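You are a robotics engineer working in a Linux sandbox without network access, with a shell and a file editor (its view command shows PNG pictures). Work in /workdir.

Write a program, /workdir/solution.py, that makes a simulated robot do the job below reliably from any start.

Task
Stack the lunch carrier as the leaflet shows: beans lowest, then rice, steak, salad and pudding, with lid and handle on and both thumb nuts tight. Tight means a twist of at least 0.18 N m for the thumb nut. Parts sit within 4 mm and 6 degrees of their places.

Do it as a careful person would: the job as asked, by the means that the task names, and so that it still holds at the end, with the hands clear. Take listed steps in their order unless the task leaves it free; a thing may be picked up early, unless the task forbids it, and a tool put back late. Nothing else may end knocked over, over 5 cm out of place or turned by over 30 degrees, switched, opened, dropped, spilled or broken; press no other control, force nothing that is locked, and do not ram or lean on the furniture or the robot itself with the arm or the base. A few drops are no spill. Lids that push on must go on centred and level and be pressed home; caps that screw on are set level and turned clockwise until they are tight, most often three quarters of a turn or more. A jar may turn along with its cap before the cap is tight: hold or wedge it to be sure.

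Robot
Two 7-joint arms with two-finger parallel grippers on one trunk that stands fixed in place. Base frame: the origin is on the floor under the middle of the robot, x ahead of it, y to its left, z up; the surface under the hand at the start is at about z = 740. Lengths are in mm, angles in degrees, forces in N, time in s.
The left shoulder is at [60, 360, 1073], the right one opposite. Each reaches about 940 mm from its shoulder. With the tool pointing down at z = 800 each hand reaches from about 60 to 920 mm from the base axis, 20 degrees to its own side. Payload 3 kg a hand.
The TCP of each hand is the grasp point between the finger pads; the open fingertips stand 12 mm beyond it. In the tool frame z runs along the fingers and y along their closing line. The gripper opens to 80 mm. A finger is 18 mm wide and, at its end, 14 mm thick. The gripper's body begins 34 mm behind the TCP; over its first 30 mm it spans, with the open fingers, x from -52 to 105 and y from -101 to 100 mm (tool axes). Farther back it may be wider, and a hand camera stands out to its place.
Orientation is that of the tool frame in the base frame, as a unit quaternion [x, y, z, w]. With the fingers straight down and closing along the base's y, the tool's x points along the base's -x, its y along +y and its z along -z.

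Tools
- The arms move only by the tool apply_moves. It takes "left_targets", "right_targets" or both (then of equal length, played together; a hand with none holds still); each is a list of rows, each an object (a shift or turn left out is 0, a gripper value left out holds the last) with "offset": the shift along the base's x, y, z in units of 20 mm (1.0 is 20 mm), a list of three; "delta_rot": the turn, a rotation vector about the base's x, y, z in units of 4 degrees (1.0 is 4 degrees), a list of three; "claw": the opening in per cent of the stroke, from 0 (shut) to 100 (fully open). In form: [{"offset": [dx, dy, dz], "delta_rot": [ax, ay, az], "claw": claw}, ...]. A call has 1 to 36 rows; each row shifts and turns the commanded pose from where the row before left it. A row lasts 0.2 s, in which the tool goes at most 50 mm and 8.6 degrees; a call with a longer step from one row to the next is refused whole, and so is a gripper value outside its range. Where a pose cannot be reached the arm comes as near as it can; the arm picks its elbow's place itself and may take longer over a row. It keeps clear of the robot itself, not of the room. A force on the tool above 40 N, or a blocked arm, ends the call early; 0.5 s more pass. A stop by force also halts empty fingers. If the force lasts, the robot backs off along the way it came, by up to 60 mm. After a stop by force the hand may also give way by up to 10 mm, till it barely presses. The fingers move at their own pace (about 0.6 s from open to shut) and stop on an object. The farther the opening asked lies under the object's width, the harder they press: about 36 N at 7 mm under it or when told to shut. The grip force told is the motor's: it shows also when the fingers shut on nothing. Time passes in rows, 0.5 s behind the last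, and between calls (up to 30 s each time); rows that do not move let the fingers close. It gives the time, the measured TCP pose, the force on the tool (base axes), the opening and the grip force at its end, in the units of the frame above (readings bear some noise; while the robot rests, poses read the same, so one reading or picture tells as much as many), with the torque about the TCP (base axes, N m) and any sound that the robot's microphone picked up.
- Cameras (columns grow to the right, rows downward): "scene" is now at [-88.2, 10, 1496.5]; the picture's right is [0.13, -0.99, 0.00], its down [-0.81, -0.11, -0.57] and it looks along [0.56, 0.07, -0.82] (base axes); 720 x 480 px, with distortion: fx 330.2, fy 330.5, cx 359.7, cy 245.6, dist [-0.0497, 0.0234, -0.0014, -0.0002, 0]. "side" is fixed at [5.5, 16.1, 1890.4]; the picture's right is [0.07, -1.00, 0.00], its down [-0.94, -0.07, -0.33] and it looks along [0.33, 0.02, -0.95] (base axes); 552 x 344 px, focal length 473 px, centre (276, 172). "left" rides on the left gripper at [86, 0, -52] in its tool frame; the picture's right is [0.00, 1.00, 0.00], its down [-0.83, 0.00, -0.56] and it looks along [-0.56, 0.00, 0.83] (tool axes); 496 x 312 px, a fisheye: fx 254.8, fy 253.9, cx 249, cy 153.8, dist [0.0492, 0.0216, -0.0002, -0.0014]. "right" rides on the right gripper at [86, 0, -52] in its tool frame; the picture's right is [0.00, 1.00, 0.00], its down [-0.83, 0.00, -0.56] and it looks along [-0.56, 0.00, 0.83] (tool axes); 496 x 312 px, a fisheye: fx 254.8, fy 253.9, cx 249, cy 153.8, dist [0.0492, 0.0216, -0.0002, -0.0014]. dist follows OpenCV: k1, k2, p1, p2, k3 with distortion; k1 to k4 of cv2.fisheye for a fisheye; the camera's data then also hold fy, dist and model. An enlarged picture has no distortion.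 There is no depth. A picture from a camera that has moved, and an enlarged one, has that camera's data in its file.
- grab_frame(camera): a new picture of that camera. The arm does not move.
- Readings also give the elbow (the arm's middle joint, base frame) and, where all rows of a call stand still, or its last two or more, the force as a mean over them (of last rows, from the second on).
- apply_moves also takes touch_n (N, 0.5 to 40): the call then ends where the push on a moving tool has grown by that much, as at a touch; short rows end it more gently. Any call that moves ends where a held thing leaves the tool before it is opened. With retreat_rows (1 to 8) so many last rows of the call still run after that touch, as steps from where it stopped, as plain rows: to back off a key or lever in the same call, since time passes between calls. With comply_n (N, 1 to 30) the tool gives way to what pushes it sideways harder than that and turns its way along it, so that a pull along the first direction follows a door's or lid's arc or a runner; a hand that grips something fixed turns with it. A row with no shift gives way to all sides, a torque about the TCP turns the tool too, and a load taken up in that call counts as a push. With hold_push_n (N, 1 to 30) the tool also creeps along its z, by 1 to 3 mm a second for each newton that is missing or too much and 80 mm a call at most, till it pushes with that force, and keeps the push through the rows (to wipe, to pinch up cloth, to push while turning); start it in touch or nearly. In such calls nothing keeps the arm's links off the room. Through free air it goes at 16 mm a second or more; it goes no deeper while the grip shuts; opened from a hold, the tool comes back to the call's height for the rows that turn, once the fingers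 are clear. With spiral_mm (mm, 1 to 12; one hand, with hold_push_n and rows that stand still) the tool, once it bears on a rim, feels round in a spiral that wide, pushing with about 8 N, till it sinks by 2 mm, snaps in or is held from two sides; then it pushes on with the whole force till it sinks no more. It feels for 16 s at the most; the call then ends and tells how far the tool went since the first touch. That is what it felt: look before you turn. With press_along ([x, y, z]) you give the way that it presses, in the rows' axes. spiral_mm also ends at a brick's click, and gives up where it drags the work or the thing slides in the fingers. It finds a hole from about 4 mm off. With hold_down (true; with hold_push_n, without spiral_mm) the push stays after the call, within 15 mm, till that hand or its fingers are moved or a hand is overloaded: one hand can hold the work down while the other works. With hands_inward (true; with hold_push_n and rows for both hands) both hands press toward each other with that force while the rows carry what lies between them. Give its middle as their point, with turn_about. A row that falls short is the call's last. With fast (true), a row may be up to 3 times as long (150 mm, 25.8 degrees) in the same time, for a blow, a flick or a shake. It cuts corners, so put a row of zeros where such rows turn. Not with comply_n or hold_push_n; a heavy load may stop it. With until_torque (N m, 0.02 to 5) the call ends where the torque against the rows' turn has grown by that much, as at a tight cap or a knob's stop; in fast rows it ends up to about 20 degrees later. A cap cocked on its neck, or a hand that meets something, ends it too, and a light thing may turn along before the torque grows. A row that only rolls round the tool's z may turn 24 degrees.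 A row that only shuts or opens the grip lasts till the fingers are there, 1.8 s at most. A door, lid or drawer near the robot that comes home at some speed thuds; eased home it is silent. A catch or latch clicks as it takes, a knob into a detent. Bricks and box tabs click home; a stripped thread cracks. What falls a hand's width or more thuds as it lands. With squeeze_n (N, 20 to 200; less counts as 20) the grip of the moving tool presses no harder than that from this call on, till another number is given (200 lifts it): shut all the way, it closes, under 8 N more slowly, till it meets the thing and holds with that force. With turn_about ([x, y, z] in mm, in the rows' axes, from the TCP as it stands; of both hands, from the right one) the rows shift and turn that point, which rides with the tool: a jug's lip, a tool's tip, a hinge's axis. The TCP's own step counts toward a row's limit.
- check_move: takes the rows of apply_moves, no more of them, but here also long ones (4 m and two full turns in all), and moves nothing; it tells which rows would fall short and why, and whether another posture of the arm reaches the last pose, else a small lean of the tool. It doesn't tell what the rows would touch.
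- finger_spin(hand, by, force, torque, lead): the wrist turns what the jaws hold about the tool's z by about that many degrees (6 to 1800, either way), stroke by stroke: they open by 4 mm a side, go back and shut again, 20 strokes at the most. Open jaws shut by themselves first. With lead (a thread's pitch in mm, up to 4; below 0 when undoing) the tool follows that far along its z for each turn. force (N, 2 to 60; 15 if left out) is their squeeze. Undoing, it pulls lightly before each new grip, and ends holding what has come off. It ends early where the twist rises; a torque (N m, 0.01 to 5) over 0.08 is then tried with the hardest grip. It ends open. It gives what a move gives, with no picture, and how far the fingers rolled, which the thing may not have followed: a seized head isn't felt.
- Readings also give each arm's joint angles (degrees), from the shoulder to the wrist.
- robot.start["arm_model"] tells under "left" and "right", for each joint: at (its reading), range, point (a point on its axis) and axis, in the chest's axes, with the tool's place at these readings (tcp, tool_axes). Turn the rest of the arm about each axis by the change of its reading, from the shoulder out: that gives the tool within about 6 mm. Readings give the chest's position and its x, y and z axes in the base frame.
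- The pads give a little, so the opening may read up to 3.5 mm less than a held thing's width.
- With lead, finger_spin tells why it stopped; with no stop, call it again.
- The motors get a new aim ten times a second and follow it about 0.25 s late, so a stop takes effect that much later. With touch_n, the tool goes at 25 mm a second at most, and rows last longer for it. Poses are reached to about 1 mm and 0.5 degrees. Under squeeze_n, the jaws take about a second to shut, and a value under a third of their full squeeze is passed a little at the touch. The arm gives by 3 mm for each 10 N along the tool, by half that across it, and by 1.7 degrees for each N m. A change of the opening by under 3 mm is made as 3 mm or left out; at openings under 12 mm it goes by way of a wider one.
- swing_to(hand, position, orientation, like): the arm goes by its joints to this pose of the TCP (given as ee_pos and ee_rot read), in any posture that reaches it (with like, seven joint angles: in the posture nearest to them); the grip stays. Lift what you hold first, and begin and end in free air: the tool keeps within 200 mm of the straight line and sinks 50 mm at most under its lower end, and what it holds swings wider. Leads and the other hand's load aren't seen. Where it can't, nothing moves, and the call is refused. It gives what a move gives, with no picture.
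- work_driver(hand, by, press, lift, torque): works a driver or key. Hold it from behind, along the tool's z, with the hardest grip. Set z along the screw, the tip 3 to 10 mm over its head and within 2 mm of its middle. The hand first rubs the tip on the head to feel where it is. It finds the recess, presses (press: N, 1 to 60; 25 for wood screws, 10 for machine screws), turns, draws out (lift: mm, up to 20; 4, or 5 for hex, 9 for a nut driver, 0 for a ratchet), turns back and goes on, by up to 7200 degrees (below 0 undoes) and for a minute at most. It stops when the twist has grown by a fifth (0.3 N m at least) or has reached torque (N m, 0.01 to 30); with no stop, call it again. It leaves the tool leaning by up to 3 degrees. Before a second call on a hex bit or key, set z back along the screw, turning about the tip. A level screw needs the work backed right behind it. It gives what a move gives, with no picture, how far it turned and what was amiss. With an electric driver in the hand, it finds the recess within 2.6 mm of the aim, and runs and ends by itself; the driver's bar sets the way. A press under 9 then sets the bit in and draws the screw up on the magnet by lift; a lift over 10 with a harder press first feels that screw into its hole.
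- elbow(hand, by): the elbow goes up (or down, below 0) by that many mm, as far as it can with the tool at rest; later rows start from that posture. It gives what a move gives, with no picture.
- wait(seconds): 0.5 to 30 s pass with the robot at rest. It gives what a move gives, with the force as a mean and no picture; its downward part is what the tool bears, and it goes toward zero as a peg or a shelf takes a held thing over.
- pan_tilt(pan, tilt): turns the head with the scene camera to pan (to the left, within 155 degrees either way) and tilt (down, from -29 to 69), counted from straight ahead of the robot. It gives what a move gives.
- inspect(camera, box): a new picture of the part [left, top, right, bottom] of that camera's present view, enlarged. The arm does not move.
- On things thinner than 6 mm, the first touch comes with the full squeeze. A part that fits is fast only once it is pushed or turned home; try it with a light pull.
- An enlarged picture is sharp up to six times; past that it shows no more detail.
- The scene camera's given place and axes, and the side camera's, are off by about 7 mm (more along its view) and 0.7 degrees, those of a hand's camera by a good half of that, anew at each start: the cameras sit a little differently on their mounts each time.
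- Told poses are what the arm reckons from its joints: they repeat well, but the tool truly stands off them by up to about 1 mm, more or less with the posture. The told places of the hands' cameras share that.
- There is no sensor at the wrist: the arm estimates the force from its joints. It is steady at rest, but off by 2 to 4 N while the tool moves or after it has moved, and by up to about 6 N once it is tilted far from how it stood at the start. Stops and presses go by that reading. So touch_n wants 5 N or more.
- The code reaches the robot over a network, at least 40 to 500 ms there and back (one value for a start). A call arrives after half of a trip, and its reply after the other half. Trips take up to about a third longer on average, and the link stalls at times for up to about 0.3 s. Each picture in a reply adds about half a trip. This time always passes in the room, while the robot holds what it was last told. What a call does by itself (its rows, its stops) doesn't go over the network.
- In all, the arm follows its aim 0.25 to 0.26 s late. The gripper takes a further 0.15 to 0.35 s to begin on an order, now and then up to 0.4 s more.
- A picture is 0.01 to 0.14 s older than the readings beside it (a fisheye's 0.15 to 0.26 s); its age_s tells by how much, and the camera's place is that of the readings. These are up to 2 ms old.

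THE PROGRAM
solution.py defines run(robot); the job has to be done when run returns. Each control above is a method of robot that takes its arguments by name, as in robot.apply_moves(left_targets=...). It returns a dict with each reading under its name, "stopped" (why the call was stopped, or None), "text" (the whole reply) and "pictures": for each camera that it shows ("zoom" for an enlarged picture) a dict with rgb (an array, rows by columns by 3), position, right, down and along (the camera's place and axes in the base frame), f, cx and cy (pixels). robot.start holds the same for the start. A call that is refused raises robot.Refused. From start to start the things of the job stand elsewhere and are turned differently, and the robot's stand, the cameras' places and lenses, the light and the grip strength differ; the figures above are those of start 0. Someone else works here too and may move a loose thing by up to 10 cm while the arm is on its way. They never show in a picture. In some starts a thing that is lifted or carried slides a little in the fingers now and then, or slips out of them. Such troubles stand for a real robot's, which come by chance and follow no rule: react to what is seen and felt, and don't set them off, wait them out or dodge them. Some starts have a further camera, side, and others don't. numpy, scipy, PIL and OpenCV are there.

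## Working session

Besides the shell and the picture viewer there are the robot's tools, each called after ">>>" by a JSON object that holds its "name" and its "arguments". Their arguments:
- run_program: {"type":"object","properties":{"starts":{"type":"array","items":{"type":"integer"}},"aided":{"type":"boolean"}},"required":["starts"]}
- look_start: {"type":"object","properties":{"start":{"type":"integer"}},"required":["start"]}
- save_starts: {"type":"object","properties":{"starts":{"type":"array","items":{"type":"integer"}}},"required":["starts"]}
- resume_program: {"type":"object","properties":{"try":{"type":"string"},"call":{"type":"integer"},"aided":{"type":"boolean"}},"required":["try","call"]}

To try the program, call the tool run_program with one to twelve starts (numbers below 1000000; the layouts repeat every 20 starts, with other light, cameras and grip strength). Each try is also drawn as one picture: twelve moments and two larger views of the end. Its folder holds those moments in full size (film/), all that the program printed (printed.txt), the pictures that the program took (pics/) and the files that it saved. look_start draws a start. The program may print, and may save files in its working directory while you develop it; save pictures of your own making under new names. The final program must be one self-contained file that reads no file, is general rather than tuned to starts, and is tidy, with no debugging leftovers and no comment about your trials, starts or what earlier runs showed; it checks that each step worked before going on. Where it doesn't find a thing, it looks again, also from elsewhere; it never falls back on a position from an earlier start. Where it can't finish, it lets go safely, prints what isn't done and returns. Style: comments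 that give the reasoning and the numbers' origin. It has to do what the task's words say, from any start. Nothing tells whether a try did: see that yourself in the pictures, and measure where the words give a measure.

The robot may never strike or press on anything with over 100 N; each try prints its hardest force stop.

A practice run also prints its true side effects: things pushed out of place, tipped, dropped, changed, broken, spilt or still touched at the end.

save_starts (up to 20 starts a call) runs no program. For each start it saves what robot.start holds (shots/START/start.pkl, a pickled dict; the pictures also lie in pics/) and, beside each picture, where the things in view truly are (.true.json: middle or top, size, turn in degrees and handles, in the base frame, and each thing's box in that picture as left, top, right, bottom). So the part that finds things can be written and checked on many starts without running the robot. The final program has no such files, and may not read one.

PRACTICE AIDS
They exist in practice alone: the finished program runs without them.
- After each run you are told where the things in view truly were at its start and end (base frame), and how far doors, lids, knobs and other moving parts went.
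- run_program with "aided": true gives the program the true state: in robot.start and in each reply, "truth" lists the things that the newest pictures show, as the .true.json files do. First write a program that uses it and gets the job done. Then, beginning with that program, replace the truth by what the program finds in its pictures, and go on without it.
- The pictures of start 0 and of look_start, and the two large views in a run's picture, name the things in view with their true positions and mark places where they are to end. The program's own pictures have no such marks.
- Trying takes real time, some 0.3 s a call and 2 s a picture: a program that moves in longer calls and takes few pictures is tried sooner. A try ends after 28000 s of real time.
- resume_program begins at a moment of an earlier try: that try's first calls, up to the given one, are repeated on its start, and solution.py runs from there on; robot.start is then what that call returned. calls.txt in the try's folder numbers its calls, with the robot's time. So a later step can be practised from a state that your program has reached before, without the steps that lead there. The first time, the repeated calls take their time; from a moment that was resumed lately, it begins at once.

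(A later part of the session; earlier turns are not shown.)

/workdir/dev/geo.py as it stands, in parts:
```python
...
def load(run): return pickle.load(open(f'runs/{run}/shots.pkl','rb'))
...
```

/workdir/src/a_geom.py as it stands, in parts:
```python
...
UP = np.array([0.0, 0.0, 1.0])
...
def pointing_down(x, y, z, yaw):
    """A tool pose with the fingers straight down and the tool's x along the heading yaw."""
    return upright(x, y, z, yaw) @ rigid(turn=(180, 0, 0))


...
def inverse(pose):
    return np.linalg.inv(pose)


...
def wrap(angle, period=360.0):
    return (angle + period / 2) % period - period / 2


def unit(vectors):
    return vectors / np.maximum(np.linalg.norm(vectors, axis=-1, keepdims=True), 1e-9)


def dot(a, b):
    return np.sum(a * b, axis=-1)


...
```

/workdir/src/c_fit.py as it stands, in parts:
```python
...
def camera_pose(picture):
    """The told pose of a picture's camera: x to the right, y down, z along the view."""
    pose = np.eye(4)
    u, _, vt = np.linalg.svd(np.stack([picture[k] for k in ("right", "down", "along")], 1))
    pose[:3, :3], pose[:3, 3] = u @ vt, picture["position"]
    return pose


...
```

```bash
cd /workdir; cat > dev/lay.py <<'E'
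import json,glob,numpy as np,cv2,math
def layout(k):
    out={}
    for f in sorted(glob.glob(f'/workdir/shots/{k}/pics/*.true.json')):
        for t in json.load(open(f))['things']:
            key=(t['name'],round(t['centre'][0]),round(t['centre'][1]))
            out[key]=t
    return list(out.values())
if __name__=='__main__':
    ims=[]
    for k in range(20):
        im=np.full((300,440,3),255,np.uint8); S=0.3
        P=lambda x,y:(int(220-y*S),int(300-x*S))
        for s in(1,-1):
            cv2.circle(im,P(60,s*360),4,(0,0,0),-1); cv2.circle(im,P(60,s*360),int(790*S),(200,200,200),1); cv2.circle(im,P(60,s*360),int(290*S),(200,200,255),1)
        L=layout(k)
        for t in L:
            x,y,_=t['centre']; a=math.radians(t['yaw']); u=np.array([math.cos(a),math.sin(a)]); v=np.array([-u[1],u[0]])
            col={'bean':(0,0,200),'rice':(200,0,0),'stea':(0,200,220),'sala':(0,160,0),'pudd':(150,150,255)}.get(t['name'][:4],(60,60,60))
            if 'leaflet' in t['name'] or 'handle' in t['name']:
                c=[np.array([x,y])+u*i*t['size'][0]/2+v*j*t['size'][1]/2 for i,j in((1,1),(1,-1),(-1,-1),(-1,1))]
                cv2.polylines(im,[np.array([P(*p) for p in c])],True,col,1)
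            elif 'nut' in t['name']: cv2.circle(im,P(x,y),4,(0,140,255),-1)
            else:
                cv2.circle(im,P(x,y),int(56*S),col,-1 if 'frame' in t['name'] else 2)
                for s in(1,-1): cv2.circle(im,P(*(np.array([x,y])+s*70*u)),3,col,-1)
        cv2.putText(im,f'{k} n={len(L)}',(5,15),0,.5,(0,0,0)); cv2.rectangle(im,(0,0),(439,299),(0,0,0)); ims.append(im)
    cv2.imwrite('/workdir/pics/lay.png',np.vstack([np.hstack(ims[i:i+4]) for i in range(0,20,4)]))
E
python3 dev/lay.py
```

```text
(no output)
```

View /workdir/pics/lay.png

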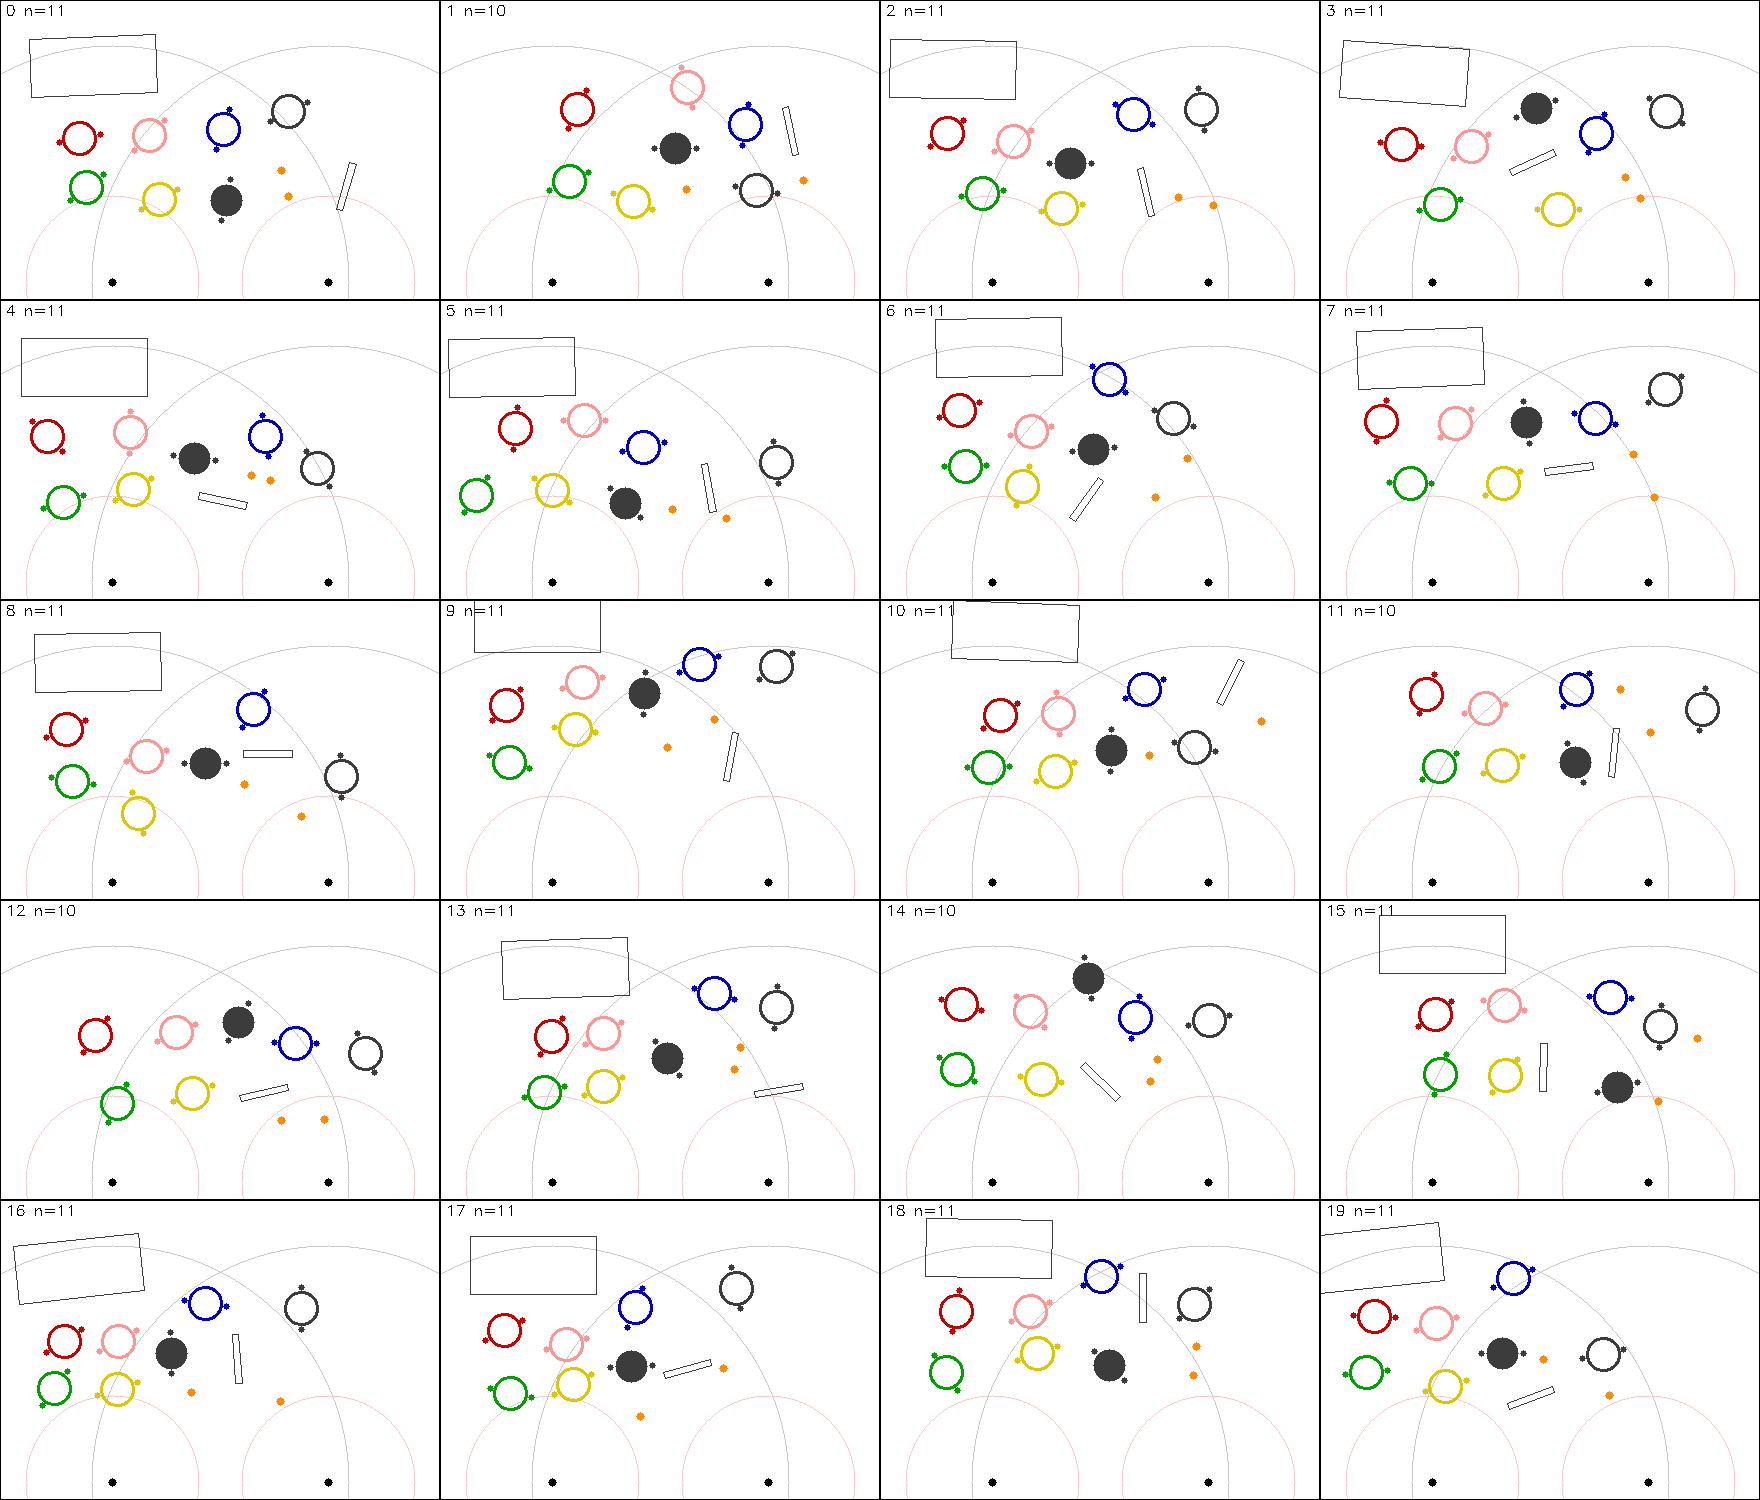

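```bash
cd /workdir; cat > dev/ik0.py <<'E'
exec(open('src/a_geom.py').read())
import pickle
UPPER, JOG, FORE, WRIST, HAND = 316.0, 82.5, 384.0, 88.0, 207.0
def angle_about(a,b,axis): return np.degrees(np.arctan2(dot(np.cross(a,b),axis),dot(a,b)))
def ik(tool,shoulder,swivel):
    flip=np.array([1,-np.sign(shoulder[1]),1])
    x,z=tool[:3,0]*flip,tool[:3,2]*flip
    flange=(tool[:3,3]-shoulder)*flip-HAND*z
    out=unit(flange-dot(flange,z)*z)
    s,branch,back=(g.reshape(-1,1) for g in np.meshgrid(np.radians(swivel),(-1,1),(1,-1)))
    u=np.cos(s)*out+np.sin(s)*np.cross(out,z)
    w=flange-WRIST*u; d=np.linalg.norm(w,axis=1,keepdims=True)
    up,fo=math.hypot(UPPER,JOG),math.hypot(FORE,JOG)
    with np.errstate(invalid='ignore'):
        g=np.arccos((fo**2+d**2-up**2)/(2*fo*d))+math.atan2(JOG,FORE)
        A,B=dot(w,u)[:,None],dot(w,z)[:,None]
        q6=np.arctan2(A,B)+branch*np.arccos(d*np.cos(g)/np.hypot(A,B))
    a5=np.sin(q6)*u+np.cos(q6)*z; a6=np.cross(u,z); a4=unit(np.cross(w,a5))
    e=w-FORE*a5+JOG*np.cross(a4,a5); a3=unit(UPPER*e-JOG*np.cross(a4,e))
    a2=unit(np.cross(UP,a3))*back
    q=np.stack([angle_about((0,1,0),a2,UP),angle_about(UP,a3,a2),angle_about(a2,a4,a3),angle_about(a3,a5,a4),angle_about(a4,a6,a5),np.degrees(q6[:,0]),angle_about(-u,x,z)],1)
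    mid=np.array([0,0,0,90,0,73,-45]); return mid+wrap(q-mid),e*flip+shoulder,s
if __name__=='__main__':
  for k in range(0,20,3):
    s=pickle.load(open(f'shots/{k}/start.pkl','rb'))
    for h in('left','right'):
        T=np.eye(4); T[:3,:3]=Rotation.from_quat(s[h+'_ee_rot']).as_matrix(); T[:3,3]=s[h+'_ee_pos']
        sh=np.array(s['chest position'])+s['arm_model'][h]['point'][0]
        q,e,sw=ik(T,sh,np.arange(-30,30,0.01)); r=np.array(s[h+'_joint angles']); i=np.nanargmin(np.abs(q-r).max(1))
        print(k,h,sh,(q[i]-r).round(1),(e[i]-s[h+'_elbow']).round(1),np.degrees(sw[i]).round(1))
  for r,z in((208,755),(250,755),(280,755),(250,900),(250,1050),(300,980),(780,1000),(760,1060)):
    q,e,sw=ik(pointing_down(60+r,-360,z,180),np.array([60,-360,1073.]),np.arange(-180,180,10))
    R=np.array(s['arm_model']['right']['range']); m=np.minimum(q-R[:,0],R[:,1]-q)[:,:6].min(1); ok=np.flatnonzero(m>4)
    ok=ok[np.argsort(-m[ok])][:4]
    print(r,z,[(int(np.degrees(sw[i,0])),int(m[i]),q[i].astype(int).tolist(),e[i].astype(int).tolist()) for i in ok])
E
python3 dev/ik0.py
```

```text
0 left [  60.   360.  1072.9] [-0.   0.   0.1 -0.1  0.   0.1 -0. ] [-0.3 -0.2  0.2] [-0.1]
0 right [  60.  -360.  1072.9] [-0.1 -0.   0.1 -0.   0.   0.   0. ] [-0.4  0.5 -0.5] [-0.1]
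3 left [  60.  360. 1073.] [-0.1 -0.   0.   0.1  0.   0.  -0.2] [ 0.1 -0.1 -0.2] [0.1]
3 right [  60. -360. 1073.] [ 0.  -0.   0.   0.1 -0.  -0.   0. ] [-0.4 -0.2 -0.2] [-0.1]
6 left [  59.9  360.1 1073. ] [ 0.1  0.  -0.1 -0.1 -0.   0.1  0. ] [ 0.6 -0.4  0.1] [0.8]
6 right [  59.9 -359.9 1073. ] [ 0.   0.  -0.   0.  -0.  -0.  -0.1] [-0.4  0.2 -0.2] [-0.2]
9 left [  59.9  359.9 1073.1] [ 0.2  0.1 -0.2 -0.  -0.1 -0.   0.1] [ 0.2 -0.5  0.1] [0.1]
9 right [  59.9 -360.1 1073.1] [ 0.   0.   0.1  0.  -0.  -0.   0.1] [-0.2  0.2  0.4] [0.2]
12 left [  60.   360.1 1072.9] [ 0.   0.  -0.  -0.   0.   0.   0.1] [-0.7  0.8 -0.5] [-19.2]
12 right [  60.  -359.9 1072.9] [-0.  -0.  -0.1  0.   0.   0.   0.1] [-0.1 -0.2 -0.6] [-0.2]
15 left [  60.   360.  1073.1] [-0. -0.  0.  0.  0. -0.  0.] [ 0.4  0.  -0.1] [1.2]
15 right [  60.  -360.  1073.1] [-0.   0.   0.1 -0.  -0.1 -0.   0. ] [ 0.4 -0.1 -0.2] [-0.4]
18 left [  60.   359.9 1072.9] [-0.   0.   0.1  0.  -0.   0.   0. ] [-0.3 -0.2 -0.3] [0.2]
18 right [  60.  -360.1 1072.9] [ 0.   0.  -0.1 -0.  -0.   0.1  0.1] [-0.6 -0.6  0.4] [-1.8]
208 755 [(-130, 14, [11, 19, 2, 159, 143, -1, -130], [237, -320, 1344]), (130, 14, [-11, 19, -2, 159, -143, -1, 130], [237, -399, 1344]), (119, 12, [-16, 18, 0, 161, -136, 0, 120], [232, -411, 1345]), (-119, 12, [16, 18, 0, 161, 136, 0, -119], [232, -308, 1345])]
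250 755 [(-130, 21, [0, 22, 12, 152, 140, -7, -130], [254, -344, 1334]), (130, 21, [0, 22, -12, 152, -140, -7, 130], [254, -375, 1334]), (119, 19, [0, 21, -13, 154, -132, -6, 120], [251, -379, 1336]), (-119, 19, [0, 21, 13, 154, 132, -6, -119], [251, -340, 1336])]
280 755 [(-130, 21, [-7, 25, 18, 147, 138, -11, -130], [266, -362, 1326]), (130, 21, [7, 25, -18, 147, -138, -11, 130], [266, -357, 1326]), (119, 21, [9, 24, -21, 149, -129, -11, 120], [264, -356, 1327]), (-119, 21, [-9, 24, 21, 149, 129, -11, -119], [264, -363, 1327])]
250 900 []
250 1050 [(-50, 9, [-62, -89, 47, 162, 48, 100, -50], [-30, -51, 1131]), (-50, 9, [117, 89, -132, 162, 48, 100, -50], [-30, -51, 1131]), (50, 9, [62, -89, -47, 162, -48, 100, 50], [-30, -668, 1131]), (50, 9, [-117, 89, 132, 162, -48, 100, 50], [-30, -668, 1131])]
300 980 [(-50, 11, [114, 83, -115, 162, 64, 91, -50], [0, -46, 1143]), (-50, 11, [-65, -83, 64, 162, 64, 91, -50], [0, -46, 1143]), (50, 11, [65, -83, -64, 162, -64, 91, 50], [0, -673, 1143]), (50, 11, [-114, 83, 115, 162, -64, 91, 50], [0, -673, 1143])]
780 1000 [(0, 43, [0, 51, 0, 49, 0, 78, 0], [359, -360, 1203]), (-10, 42, [17, 56, -37, 48, 30, 81, -10], [361, -318, 1190]), (10, 42, [-17, 56, 37, 48, -30, 81, 10], [361, -401, 1190])]
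760 1060 [(0, 47, [0, 44, 0, 53, 0, 81, 0], [340, -360, 1240]), (-10, 46, [19, 49, -37, 52, 27, 84, -10], [343, -314, 1228]), (10, 46, [-19, 49, 37, 52, -27, 84, 10], [343, -405, 1228]), (-20, 27, [30, 71, -88, 49, 74, 100, -20], [359, -277, 1172])]
```

```bash
cd /workdir; { sed -e '/^if __name__/,$d' -e '1d' dev/ik0.py | cat src/a_geom.py - ; cat <<'E'
def run(robot):
    s=robot.start; out=dict(start={k:v for k,v in s.items() if k!='pictures'},tiles=[],hand=[])
    for h,k in(('left',1),('right',-1)):
        T=pointing_down(400,k*620,1250,180+k*37)
        q,e,sw=ik(T,np.array([60,k*360,1073.]),[0]); q=q[np.nanargmin(np.abs(q[:,[0,2,4]]).sum(1))]
        r=robot.swing_to(hand=h,position=T[:3,3].tolist(),orientation=Rotation.from_matrix(T[:3,:3]).as_quat().tolist(),like=q.tolist())
        print(h,r['t'],r['stopped'],np.round(np.array(r[h+'_joint angles'])-q))
    r=robot.pan_tilt(pan=0,tilt=52)
    r=robot.grab_frame(camera='scene'); out['full']=r['pictures']['scene']; out['truth']=r['truth']
    for y in(110,230):
        for x in(0,180,360,540):
            out['tiles'].append(robot.inspect(camera='scene',box=[x,y,x+180,y+120])['pictures']['zoom'])
    out['wide']=robot.inspect(camera='scene',box=[0,0,720,480])['pictures']['zoom']
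    pickle.dump(out,open('survey.pkl','wb'))
E
} > solution.py
```

```text
(no output)
```

>>> {"name": "run_program", "arguments": {"starts": [5,9], "aided": true}}

```text
start 5: the program ran to its end; ended at 16 s after 13 calls; force stops 0; side effects: none; picture: runs/009_start5/film.png
truly, at the start (base frame, mm): carrier frame middle [323.0, 114.0, 862.0], turned -135.0 degrees; bean pan middle [571.0, 481.0, 761.0], turned -6.0 degrees; rice pan middle [510.0, 55.0, 761.0], turned -79.0 degrees; steak pan middle [364.0, 360.0, 761.0], turned 55.0 degrees; salad pan middle [350.0, 613.0, 761.0], turned -33.0 degrees; pudding pan middle [598.0, 252.0, 761.0], turned 90.0 degrees; carrier lid middle [458.0, -387.0, 752.0], turned 7.0 degrees; carrying handle middle [374.0, -162.0, 762.0], turned -170.0 degrees; thumb nut middle [271.0, -222.0, 747.0], turned -120.0 degrees; thumb nut middle [301.0, -42.0, 747.0], turned -106.0 degrees; carrier leaflet middle [774.0, 493.0, 873.0], turned -89.0 degrees
truly, at the end (base frame, mm): carrier frame middle [323.0, 114.0, 862.0], turned -135.0 degrees; bean pan middle [571.0, 481.0, 761.0], turned -6.0 degrees; rice pan middle [510.0, 55.0, 761.0], turned -79.0 degrees; steak pan middle [364.0, 360.0, 761.0], turned 55.0 degrees; salad pan middle [350.0, 613.0, 761.0], turned -33.0 degrees; pudding pan middle [598.0, 252.0, 761.0], turned 90.0 degrees; carrier lid middle [458.0, -387.0, 752.0], turned 7.0 degrees; carrying handle middle [374.0, -162.0, 762.0], turned -170.0 degrees; thumb nut middle [271.0, -222.0, 747.0], turned -120.0 degrees; thumb nut middle [301.0, -42.0, 747.0], turned -106.0 degrees
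left 2.2 None [ 1.  0. -1. -0. -0.  0.  0.]
right 5.9 None [ 1.  0. -1. -0. -0.  0.  0.]

start 9: the program ran to its end; ended at 12 s after 13 calls; force stops 0; side effects: none; picture: runs/009_start9/film.png
truly, at the start (base frame, mm): carrier frame middle [688.0, 52.0, 862.0], turned 177.0 degrees; bean pan middle [649.0, 512.0, 761.0], turned -42.0 degrees; rice pan middle [786.0, -130.0, 761.0], turned 112.0 degrees; steak pan middle [567.0, 283.0, 761.0], turned -96.0 degrees; salad pan middle [459.0, 502.0, 761.0], turned 72.0 degrees; pudding pan middle [724.0, 259.0, 761.0], turned -75.0 degrees; carrier lid middle [778.0, -388.0, 752.0], turned 128.0 degrees; carrying handle middle [477.0, -237.0, 762.0], turned 169.0 degrees; thumb nut middle [508.0, -24.0, 747.0], turned -165.0 degrees; thumb nut middle [603.0, -182.0, 747.0], turned -41.0 degrees; carrier leaflet middle [923.0, 409.0, 873.0], turned -90.0 degrees
truly, at the end (base frame, mm): carrier frame middle [688.0, 52.0, 862.0], turned 177.0 degrees; bean pan middle [649.0, 512.0, 761.0], turned -42.0 degrees; rice pan middle [786.0, -130.0, 761.0], turned 112.0 degrees; steak pan middle [567.0, 283.0, 761.0], turned -96.0 degrees; salad pan middle [459.0, 502.0, 761.0], turned 72.0 degrees; pudding pan middle [724.0, 259.0, 761.0], turned -75.0 degrees; carrier lid middle [778.0, -388.0, 752.0], turned 128.0 degrees; carrying handle middle [477.0, -237.0, 762.0], turned 169.0 degrees; thumb nut middle [508.0, -24.0, 747.0], turned -165.0 degrees; thumb nut middle [603.0, -182.0, 747.0], turned -41.0 degrees
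left 2.1 None [ 2. -0. -1.  0. -0. -0.  0.]
right 4.5 None [ 2. -0. -1.  0. -0. -0.  1.]
```

```bash
cd /workdir; cat > dev/s0.py <<'E'
exec(open('src/a_geom.py').read()); exec(open('src/c_fit.py').read())
import pickle,sys
def mosaic(tiles,scale=1.0):
    eye=tiles[0]['position']; h=eye[2]-740; f=h*scale
    x0,x1,y0,y1=150,1300,-950,950
    W,H=int((y1-y0)*scale),int((x1-x0)*scale)
    pic=dict(position=eye,right=np.array([0,-1.,0]),down=np.array([-1.,0,0]),along=-UP,f=f,cx=(y1-eye[1])*scale,cy=(x1-eye[0])*scale)
    K=lambda p:np.array([[p['f'],0,p['cx']-.5],[0,p['f'],p['cy']-.5],[0,0,1]])
    tot=np.zeros((H,W,3),np.float32); wt=np.zeros((H,W,1),np.float32)
    for t in tiles:
        M=K(pic)@camera_pose(pic)[:3,:3].T@camera_pose(t)[:3,:3]@inverse(K(t))
        w=cv2.warpPerspective(np.ones(t['rgb'].shape[:2],np.float32),M,(W,H))[...,None]
        tot+=cv2.warpPerspective(t['rgb'].astype(np.float32),M,(W,H)); wt+=w
    pic['rgb']=tot/np.maximum(wt,1e-3); return pic
if __name__=='__main__':
    d=pickle.load(open(f'runs/{sys.argv[1]}/survey.pkl','rb'))
    for t in d['tiles'][:3]: print(t['rgb'].shape,{k:np.round(v,2) for k,v in t.items() if k!='rgb'})
    cv2.imwrite('pics/m.png',mosaic(d['tiles'])['rgb'][...,::-1]); cv2.imwrite('pics/f.png',d['full']['rgb'][...,::-1])
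E
python3 dev/s0.py 009_start5
```

```text
(482, 720, 3) {'position': array([ -84.,   -0., 1501.]), 'right': array([-0., -1.,  0.]), 'down': array([-0.79,  0.  , -0.61]), 'along': array([ 0.61, -0.  , -0.79]), 'f': np.float64(1260.7), 'cx': np.float64(1421.8), 'cy': np.float64(537.3), 'age_s': np.float64(0.12)}
(482, 720, 3) {'position': array([ -84.,   -0., 1501.]), 'right': array([-0., -1.,  0.]), 'down': array([-0.79,  0.  , -0.61]), 'along': array([ 0.61, -0.  , -0.79]), 'f': np.float64(1285.5), 'cx': np.float64(718.6), 'cy': np.float64(542.1), 'age_s': np.float64(0.09)}
(482, 720, 3) {'position': array([ -84.,   -0., 1501.]), 'right': array([-0., -1.,  0.]), 'down': array([-0.79,  0.  , -0.61]), 'along': array([ 0.61, -0.  , -0.79]), 'f': np.float64(1284.3), 'cx': np.float64(-1.4), 'cy': np.float64(541.9), 'age_s': np.float64(0.1)}[ WARN:0@1.579] global loadsave.cpp:1063 imwrite_ Unsupported depth image for selected encoder is fallbacked to CV_8U.
```

View /workdir/pics/m.png

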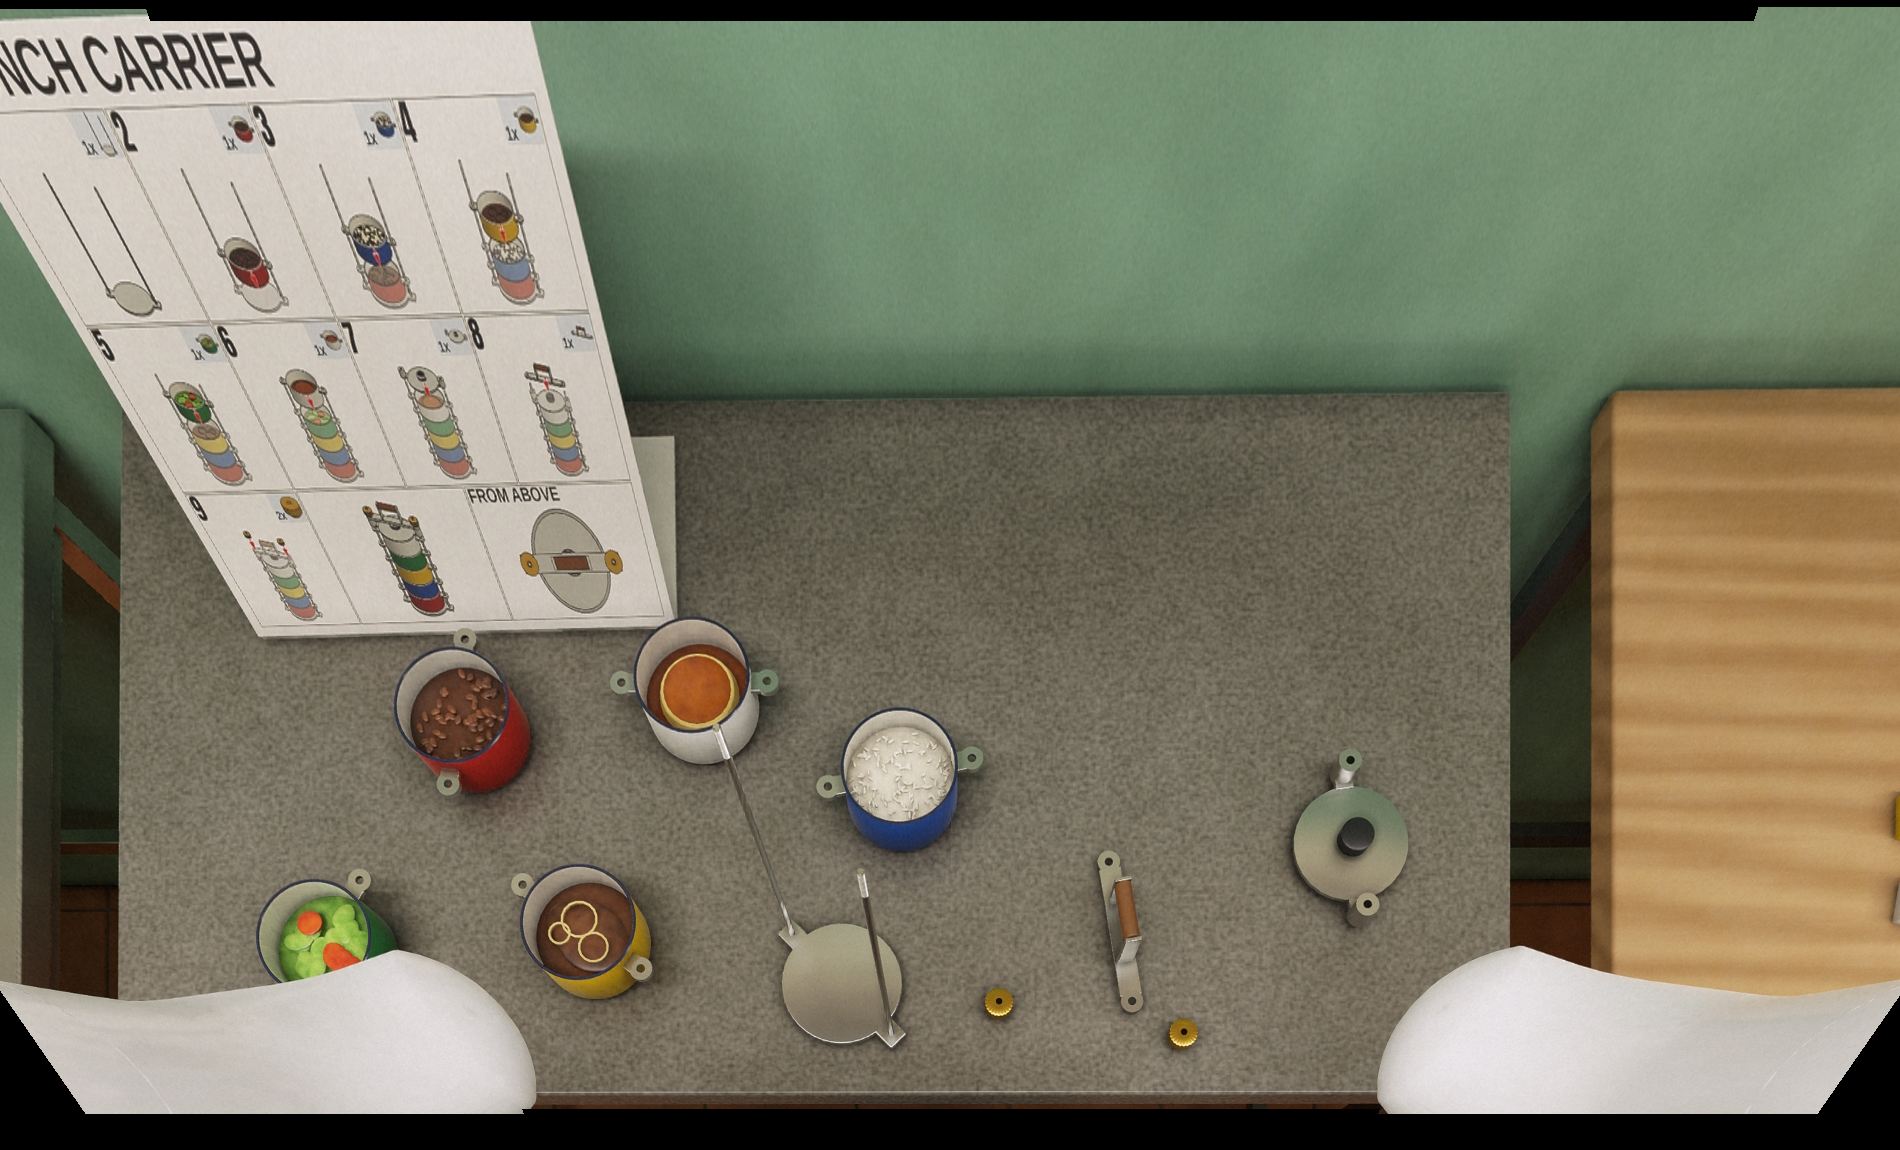

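View /workdir/pics/f.png

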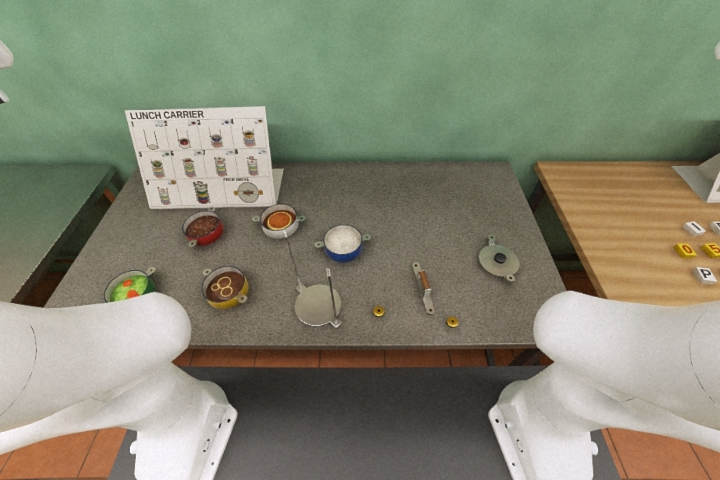

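```bash
cd /workdir; python3 - <<'E'
s=open('solution.py').read()
s=s.replace("pointing_down(400,k*620,1250,180+k*37)","pointing_down(440,k*360,1300,180)")
s=s.replace("for y in(110,230)","for y in(100,240)").replace("for x in(0,180,360,540)","for x in(45,255,465)").replace("[x,y,x+180,y+120]","[x,y,x+210,y+140]")
s=s.replace("    out['wide']=robot.inspect(camera='scene',box=[0,0,720,480])['pictures']['zoom']\n","")
s=s.replace("        print(h,r['t'],r['stopped'],np.round(np.array(r[h+'_joint angles'])-q))\n","")
open('solution.py','w').write(s)
E
```

```text
(no output)
```

>>> {"name": "run_program", "arguments": {"starts": [0,1,2,3,4,5,6,7,8,10], "aided": true}}

```text
start 0: the program ran to its end; ended at 10 s after 10 calls; force stops 0; side effects: none; picture: runs/010_start0/film.png
truly, at the start (base frame, mm): carrier frame middle [333.0, -20.0, 862.0], turned 167.0 degrees; bean pan middle [538.0, 467.0, 761.0], turned -79.0 degrees; rice pan middle [569.0, -10.0, 761.0], turned -19.0 degrees; steak pan middle [335.0, 202.0, 761.0], turned -61.0 degrees; salad pan middle [376.0, 444.0, 761.0], turned -52.0 degrees; pudding pan middle [549.0, 235.0, 761.0], turned -45.0 degrees; carrier lid middle [627.0, -229.0, 752.0], turned 118.0 degrees; carrying handle middle [378.0, -421.0, 762.0], turned -16.0 degrees; thumb nut middle [432.0, -205.0, 747.0], turned 55.0 degrees; thumb nut middle [344.0, -229.0, 747.0], turned -172.0 degrees; carrier leaflet middle [780.0, 422.0, 873.0], turned -88.0 degrees
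truly, at the end (base frame, mm): carrier frame middle [333.0, -20.0, 862.0], turned 167.0 degrees; bean pan middle [538.0, 467.0, 761.0], turned -79.0 degrees; rice pan middle [569.0, -10.0, 761.0], turned -19.0 degrees; steak pan middle [335.0, 202.0, 761.0], turned -61.0 degrees; salad pan middle [376.0, 444.0, 761.0], turned -52.0 degrees; pudding pan middle [549.0, 235.0, 761.0], turned -45.0 degrees; carrier lid middle [627.0, -229.0, 752.0], turned 118.0 degrees; carrying handle middle [378.0, -421.0, 762.0], turned -16.0 degrees; thumb nut middle [432.0, -205.0, 747.0], turned 55.0 degrees; thumb nut middle [344.0, -229.0, 747.0], turned -172.0 degrees

start 1: the program ran to its end; ended at 9 s after 10 calls; force stops 0; side effects: none; picture: runs/010_start1/film.png
truly, at the start (base frame, mm): carrier frame middle [505.0, -50.0, 862.0], turned -90.0 degrees; bean pan middle [636.0, 275.0, 761.0], turned 155.0 degrees; rice pan middle [584.0, -284.0, 761.0], turned 172.0 degrees; steak pan middle [329.0, 89.0, 761.0], turned 67.0 degrees; salad pan middle [395.0, 303.0, 761.0], turned -66.0 degrees; pudding pan middle [708.0, -91.0, 761.0], turned 15.0 degrees; carrier lid middle [366.0, -322.0, 752.0], turned -100.0 degrees; carrying handle middle [563.0, -435.0, 762.0], turned -168.0 degrees; thumb nut middle [368.0, -89.0, 747.0], turned 165.0 degrees; thumb nut middle [397.0, -479.0, 747.0], turned -83.0 degrees
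truly, at the end (base frame, mm): carrier frame middle [505.0, -50.0, 862.0], turned -90.0 degrees; bean pan middle [636.0, 275.0, 761.0], turned 155.0 degrees; rice pan middle [584.0, -284.0, 761.0], turned 172.0 degrees; steak pan middle [329.0, 89.0, 761.0], turned 67.0 degrees; salad pan middle [395.0, 303.0, 761.0], turned -66.0 degrees; pudding pan middle [708.0, -91.0, 761.0], turned 15.0 degrees; carrier lid middle [366.0, -322.0, 752.0], turned -100.0 degrees; carrying handle middle [563.0, -435.0, 762.0], turned -168.0 degrees; thumb nut middle [368.0, -89.0, 747.0], turned 165.0 degrees; thumb nut middle [397.0, -479.0, 747.0], turned -83.0 degrees

start 2: the program ran to its end; ended at 7 s after 10 calls; force stops 0; side effects: none; picture: runs/010_start2/film.png
truly, at the start (base frame, mm): carrier frame middle [455.0, 100.0, 862.0], turned -90.0 degrees; bean pan middle [554.0, 509.0, 761.0], turned -52.0 degrees; rice pan middle [619.0, -112.0, 761.0], turned -118.0 degrees; steak pan middle [306.0, 127.0, 761.0], turned -80.0 degrees; salad pan middle [356.0, 391.0, 761.0], turned 98.0 degrees; pudding pan middle [530.0, 290.0, 761.0], turned -60.0 degrees; carrier lid middle [635.0, -338.0, 752.0], turned -172.0 degrees; carrying handle middle [359.0, -154.0, 762.0], turned 13.0 degrees; thumb nut middle [342.0, -261.0, 747.0], turned 92.0 degrees; thumb nut middle [316.0, -377.0, 747.0], turned 79.0 degrees; carrier leaflet middle [769.0, 489.0, 873.0], turned -91.0 degrees
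truly, at the end (base frame, mm): carrier frame middle [455.0, 100.0, 862.0], turned -90.0 degrees; bean pan middle [554.0, 509.0, 761.0], turned -52.0 degrees; rice pan middle [619.0, -112.0, 761.0], turned -118.0 degrees; steak pan middle [306.0, 127.0, 761.0], turned -80.0 degrees; salad pan middle [356.0, 391.0, 761.0], turned 98.0 degrees; pudding pan middle [530.0, 290.0, 761.0], turned -60.0 degrees; carrier lid middle [635.0, -338.0, 752.0], turned -172.0 degrees; carrying handle middle [359.0, -154.0, 762.0], turned 13.0 degrees; thumb nut middle [342.0, -261.0, 747.0], turned 92.0 degrees; thumb nut middle [316.0, -377.0, 747.0], turned 79.0 degrees

start 3: the program ran to its end; ended at 10 s after 10 calls; force stops 0; side effects: none; picture: runs/010_start3/film.png
truly, at the start (base frame, mm): carrier frame middle [637.0, 13.0, 862.0], turned 113.0 degrees; bean pan middle [518.0, 463.0, 761.0], turned -96.0 degrees; rice pan middle [555.0, -188.0, 761.0], turned 158.0 degrees; steak pan middle [302.0, -63.0, 761.0], turned 90.0 degrees; salad pan middle [318.0, 333.0, 761.0], turned -75.0 degrees; pudding pan middle [512.0, 229.0, 761.0], turned -56.0 degrees; carrier lid middle [630.0, -420.0, 752.0], turned -126.0 degrees; carrying handle middle [459.0, 23.0, 762.0], turned -66.0 degrees; thumb nut middle [410.0, -284.0, 747.0], turned -100.0 degrees; thumb nut middle [339.0, -336.0, 747.0], turned -96.0 degrees; carrier leaflet middle [755.0, 451.0, 873.0], turned -94.0 degrees
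truly, at the end (base frame, mm): carrier frame middle [637.0, 13.0, 862.0], turned 113.0 degrees; bean pan middle [518.0, 463.0, 761.0], turned -96.0 degrees; rice pan middle [555.0, -188.0, 761.0], turned 158.0 degrees; steak pan middle [302.0, -63.0, 761.0], turned 90.0 degrees; salad pan middle [318.0, 333.0, 761.0], turned -75.0 degrees; pudding pan middle [512.0, 229.0, 761.0], turned -56.0 degrees; carrier lid middle [630.0, -420.0, 752.0], turned -126.0 degrees; carrying handle middle [459.0, 23.0, 762.0], turned -66.0 degrees; thumb nut middle [410.0, -284.0, 747.0], turned -100.0 degrees; thumb nut middle [339.0, -336.0, 747.0], turned -96.0 degrees

start 4: the program ran to its end; ended at 6 s after 10 calls; force stops 0; side effects: none; picture: runs/010_start4/film.png
truly, at the start (base frame, mm): carrier frame middle [473.0, 84.0, 862.0], turned -97.0 degrees; bean pan middle [546.0, 574.0, 761.0], turned -135.0 degrees; rice pan middle [546.0, -151.0, 761.0], turned -172.0 degrees; steak pan middle [369.0, 287.0, 761.0], turned -59.0 degrees; salad pan middle [326.0, 523.0, 761.0], turned 108.0 degrees; pudding pan middle [557.0, 300.0, 761.0], turned -2.0 degrees; carrier lid middle [438.0, -326.0, 752.0], turned 34.0 degrees; carrying handle middle [330.0, -9.0, 762.0], turned -102.0 degrees; thumb nut middle [414.0, -105.0, 747.0], turned 147.0 degrees; thumb nut middle [400.0, -169.0, 747.0], turned -150.0 degrees; carrier leaflet middle [776.0, 451.0, 873.0], turned -90.0 degrees
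truly, at the end (base frame, mm): carrier frame middle [473.0, 84.0, 862.0], turned -97.0 degrees; bean pan middle [546.0, 574.0, 761.0], turned -135.0 degrees; rice pan middle [546.0, -151.0, 761.0], turned -172.0 degrees; steak pan middle [369.0, 287.0, 761.0], turned -59.0 degrees; salad pan middle [326.0, 523.0, 761.0], turned 108.0 degrees; pudding pan middle [557.0, 300.0, 761.0], turned -2.0 degrees; carrier lid middle [438.0, -326.0, 752.0], turned 34.0 degrees; carrying handle middle [330.0, -9.0, 762.0], turned -102.0 degrees; thumb nut middle [414.0, -105.0, 747.0], turned 147.0 degrees; thumb nut middle [400.0, -169.0, 747.0], turned -150.0 degrees

start 5: the program ran to its end; ended at 12 s after 10 calls; force stops 0; side effects: none; picture: runs/010_start5/film.png
truly, at the start (base frame, mm): carrier frame middle [323.0, 114.0, 862.0], turned -135.0 degrees; bean pan middle [571.0, 481.0, 761.0], turned -6.0 degrees; rice pan middle [510.0, 55.0, 761.0], turned -79.0 degrees; steak pan middle [364.0, 360.0, 761.0], turned 55.0 degrees; salad pan middle [350.0, 613.0, 761.0], turned -33.0 degrees; pudding pan middle [598.0, 252.0, 761.0], turned 90.0 degrees; carrier lid middle [458.0, -387.0, 752.0], turned 7.0 degrees; carrying handle middle [374.0, -162.0, 762.0], turned -170.0 degrees; thumb nut middle [271.0, -222.0, 747.0], turned -120.0 degrees; thumb nut middle [301.0, -42.0, 747.0], turned -106.0 degrees; carrier leaflet middle [774.0, 493.0, 873.0], turned -89.0 degrees
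truly, at the end (base frame, mm): carrier frame middle [323.0, 114.0, 862.0], turned -135.0 degrees; bean pan middle [571.0, 481.0, 761.0], turned -6.0 degrees; rice pan middle [510.0, 55.0, 761.0], turned -79.0 degrees; steak pan middle [364.0, 360.0, 761.0], turned 55.0 degrees; salad pan middle [350.0, 613.0, 761.0], turned -33.0 degrees; pudding pan middle [598.0, 252.0, 761.0], turned 90.0 degrees; carrier lid middle [458.0, -387.0, 752.0], turned 7.0 degrees; carrying handle middle [374.0, -162.0, 762.0], turned -170.0 degrees; thumb nut middle [271.0, -222.0, 747.0], turned -120.0 degrees; thumb nut middle [301.0, -42.0, 747.0], turned -106.0 degrees

start 6: the program ran to its end; ended at 8 s after 10 calls; force stops 0; side effects: none; picture: runs/010_start6/film.png
truly, at the start (base frame, mm): carrier frame middle [501.0, 21.0, 862.0], turned -85.0 degrees; bean pan middle [632.0, 468.0, 761.0], turned 111.0 degrees; rice pan middle [735.0, -30.0, 761.0], turned -128.0 degrees; steak pan middle [380.0, 258.0, 761.0], turned 162.0 degrees; salad pan middle [446.0, 448.0, 761.0], turned 91.0 degrees; pudding pan middle [563.0, 229.0, 761.0], turned -78.0 degrees; carrier lid middle [605.0, -246.0, 752.0], turned 68.0 degrees; carrying handle middle [335.0, 44.0, 762.0], turned -36.0 degrees; thumb nut middle [472.0, -291.0, 747.0], turned 118.0 degrees; thumb nut middle [343.0, -186.0, 747.0], turned 145.0 degrees; carrier leaflet middle [842.0, 337.0, 873.0], turned -89.0 degrees
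truly, at the end (base frame, mm): carrier frame middle [501.0, 21.0, 862.0], turned -85.0 degrees; bean pan middle [632.0, 468.0, 761.0], turned 111.0 degrees; rice pan middle [735.0, -30.0, 761.0], turned -128.0 degrees; steak pan middle [380.0, 258.0, 761.0], turned 162.0 degrees; salad pan middle [446.0, 448.0, 761.0], turned 91.0 degrees; pudding pan middle [563.0, 229.0, 761.0], turned -78.0 degrees; carrier lid middle [605.0, -246.0, 752.0], turned 68.0 degrees; carrying handle middle [335.0, 44.0, 762.0], turned -36.0 degrees; thumb nut middle [472.0, -291.0, 747.0], turned 118.0 degrees; thumb nut middle [343.0, -186.0, 747.0], turned 145.0 degrees

start 7: the program ran to its end; ended at 6 s after 10 calls; force stops 0; side effects: none; picture: runs/010_start7/film.png
truly, at the start (base frame, mm): carrier frame middle [592.0, 45.0, 862.0], turned -171.0 degrees; bean pan middle [596.0, 529.0, 761.0], turned -13.0 degrees; rice pan middle [604.0, -184.0, 761.0], turned 75.0 degrees; steak pan middle [387.0, 123.0, 761.0], turned 125.0 degrees; salad pan middle [389.0, 433.0, 761.0], turned -91.0 degrees; pudding pan middle [589.0, 281.0, 761.0], turned -48.0 degrees; carrier lid middle [701.0, -417.0, 752.0], turned -52.0 degrees; carrying handle middle [437.0, -96.0, 762.0], turned 97.0 degrees; thumb nut middle [343.0, -381.0, 747.0], turned -131.0 degrees; thumb nut middle [485.0, -311.0, 747.0], turned 9.0 degrees; carrier leaflet middle [806.0, 398.0, 873.0], turned -88.0 degrees
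truly, at the end (base frame, mm): carrier frame middle [592.0, 45.0, 862.0], turned -171.0 degrees; bean pan middle [596.0, 529.0, 761.0], turned -13.0 degrees; rice pan middle [604.0, -184.0, 761.0], turned 75.0 degrees; steak pan middle [387.0, 123.0, 761.0], turned 125.0 degrees; salad pan middle [389.0, 433.0, 761.0], turned -91.0 degrees; pudding pan middle [589.0, 281.0, 761.0], turned -48.0 degrees; carrier lid middle [701.0, -417.0, 752.0], turned -52.0 degrees; carrying handle middle [437.0, -96.0, 762.0], turned 97.0 degrees; thumb nut middle [343.0, -381.0, 747.0], turned -131.0 degrees; thumb nut middle [485.0, -311.0, 747.0], turned 9.0 degrees

start 8: the program ran to its end; ended at 6 s after 10 calls; force stops 0; side effects: none; picture: runs/010_start8/film.png
truly, at the start (base frame, mm): carrier frame middle [455.0, 50.0, 862.0], turned -90.0 degrees; bean pan middle [569.0, 513.0, 761.0], turned -66.0 degrees; rice pan middle [634.0, -111.0, 761.0], turned 148.0 degrees; steak pan middle [290.0, 273.0, 761.0], turned 16.0 degrees; salad pan middle [396.0, 491.0, 761.0], turned -99.0 degrees; pudding pan middle [479.0, 245.0, 761.0], turned -75.0 degrees; carrier lid middle [413.0, -404.0, 752.0], turned -178.0 degrees; carrying handle middle [486.0, -159.0, 762.0], turned -90.0 degrees; thumb nut middle [386.0, -81.0, 747.0], turned 15.0 degrees; thumb nut middle [278.0, -272.0, 747.0], turned 53.0 degrees; carrier leaflet middle [791.0, 406.0, 873.0], turned -89.0 degrees
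truly, at the end (base frame, mm): carrier frame middle [455.0, 50.0, 862.0], turned -90.0 degrees; bean pan middle [569.0, 513.0, 761.0], turned -66.0 degrees; rice pan middle [634.0, -111.0, 761.0], turned 148.0 degrees; steak pan middle [290.0, 273.0, 761.0], turned 16.0 degrees; salad pan middle [396.0, 491.0, 761.0], turned -99.0 degrees; pudding pan middle [479.0, 245.0, 761.0], turned -75.0 degrees; carrier lid middle [413.0, -404.0, 752.0], turned -178.0 degrees; carrying handle middle [486.0, -159.0, 762.0], turned -90.0 degrees; thumb nut middle [386.0, -81.0, 747.0], turned 15.0 degrees; thumb nut middle [278.0, -272.0, 747.0], turned 53.0 degrees

start 10: the program ran to its end; ended at 7 s after 10 calls; force stops 0; side effects: none; picture: runs/010_start10/film.png
truly, at the start (base frame, mm): carrier frame middle [497.0, -37.0, 862.0], turned 178.0 degrees; bean pan middle [614.0, 331.0, 761.0], turned -53.0 degrees; rice pan middle [702.0, -149.0, 761.0], turned -63.0 degrees; steak pan middle [427.0, 148.0, 761.0], turned -64.0 degrees; salad pan middle [443.0, 372.0, 761.0], turned -89.0 degrees; pudding pan middle [622.0, 140.0, 761.0], turned 5.0 degrees; carrier lid middle [510.0, -316.0, 752.0], turned 78.0 degrees; carrying handle middle [726.0, -434.0, 762.0], turned 153.0 degrees; thumb nut middle [596.0, -537.0, 747.0], turned 76.0 degrees; thumb nut middle [483.0, -166.0, 747.0], turned -26.0 degrees; carrier leaflet middle [894.0, 283.0, 873.0], turned -92.0 degrees
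truly, at the end (base frame, mm): carrier frame middle [497.0, -37.0, 862.0], turned 178.0 degrees; bean pan middle [614.0, 331.0, 761.0], turned -53.0 degrees; rice pan middle [702.0, -149.0, 761.0], turned -63.0 degrees; steak pan middle [427.0, 148.0, 761.0], turned -64.0 degrees; salad pan middle [443.0, 372.0, 761.0], turned -89.0 degrees; pudding pan middle [622.0, 140.0, 761.0], turned 5.0 degrees; carrier lid middle [510.0, -316.0, 752.0], turned 78.0 degrees; carrying handle middle [726.0, -434.0, 762.0], turned 153.0 degrees; thumb nut middle [596.0, -537.0, 747.0], turned 76.0 degrees; thumb nut middle [483.0, -166.0, 747.0], turned -26.0 degrees
```

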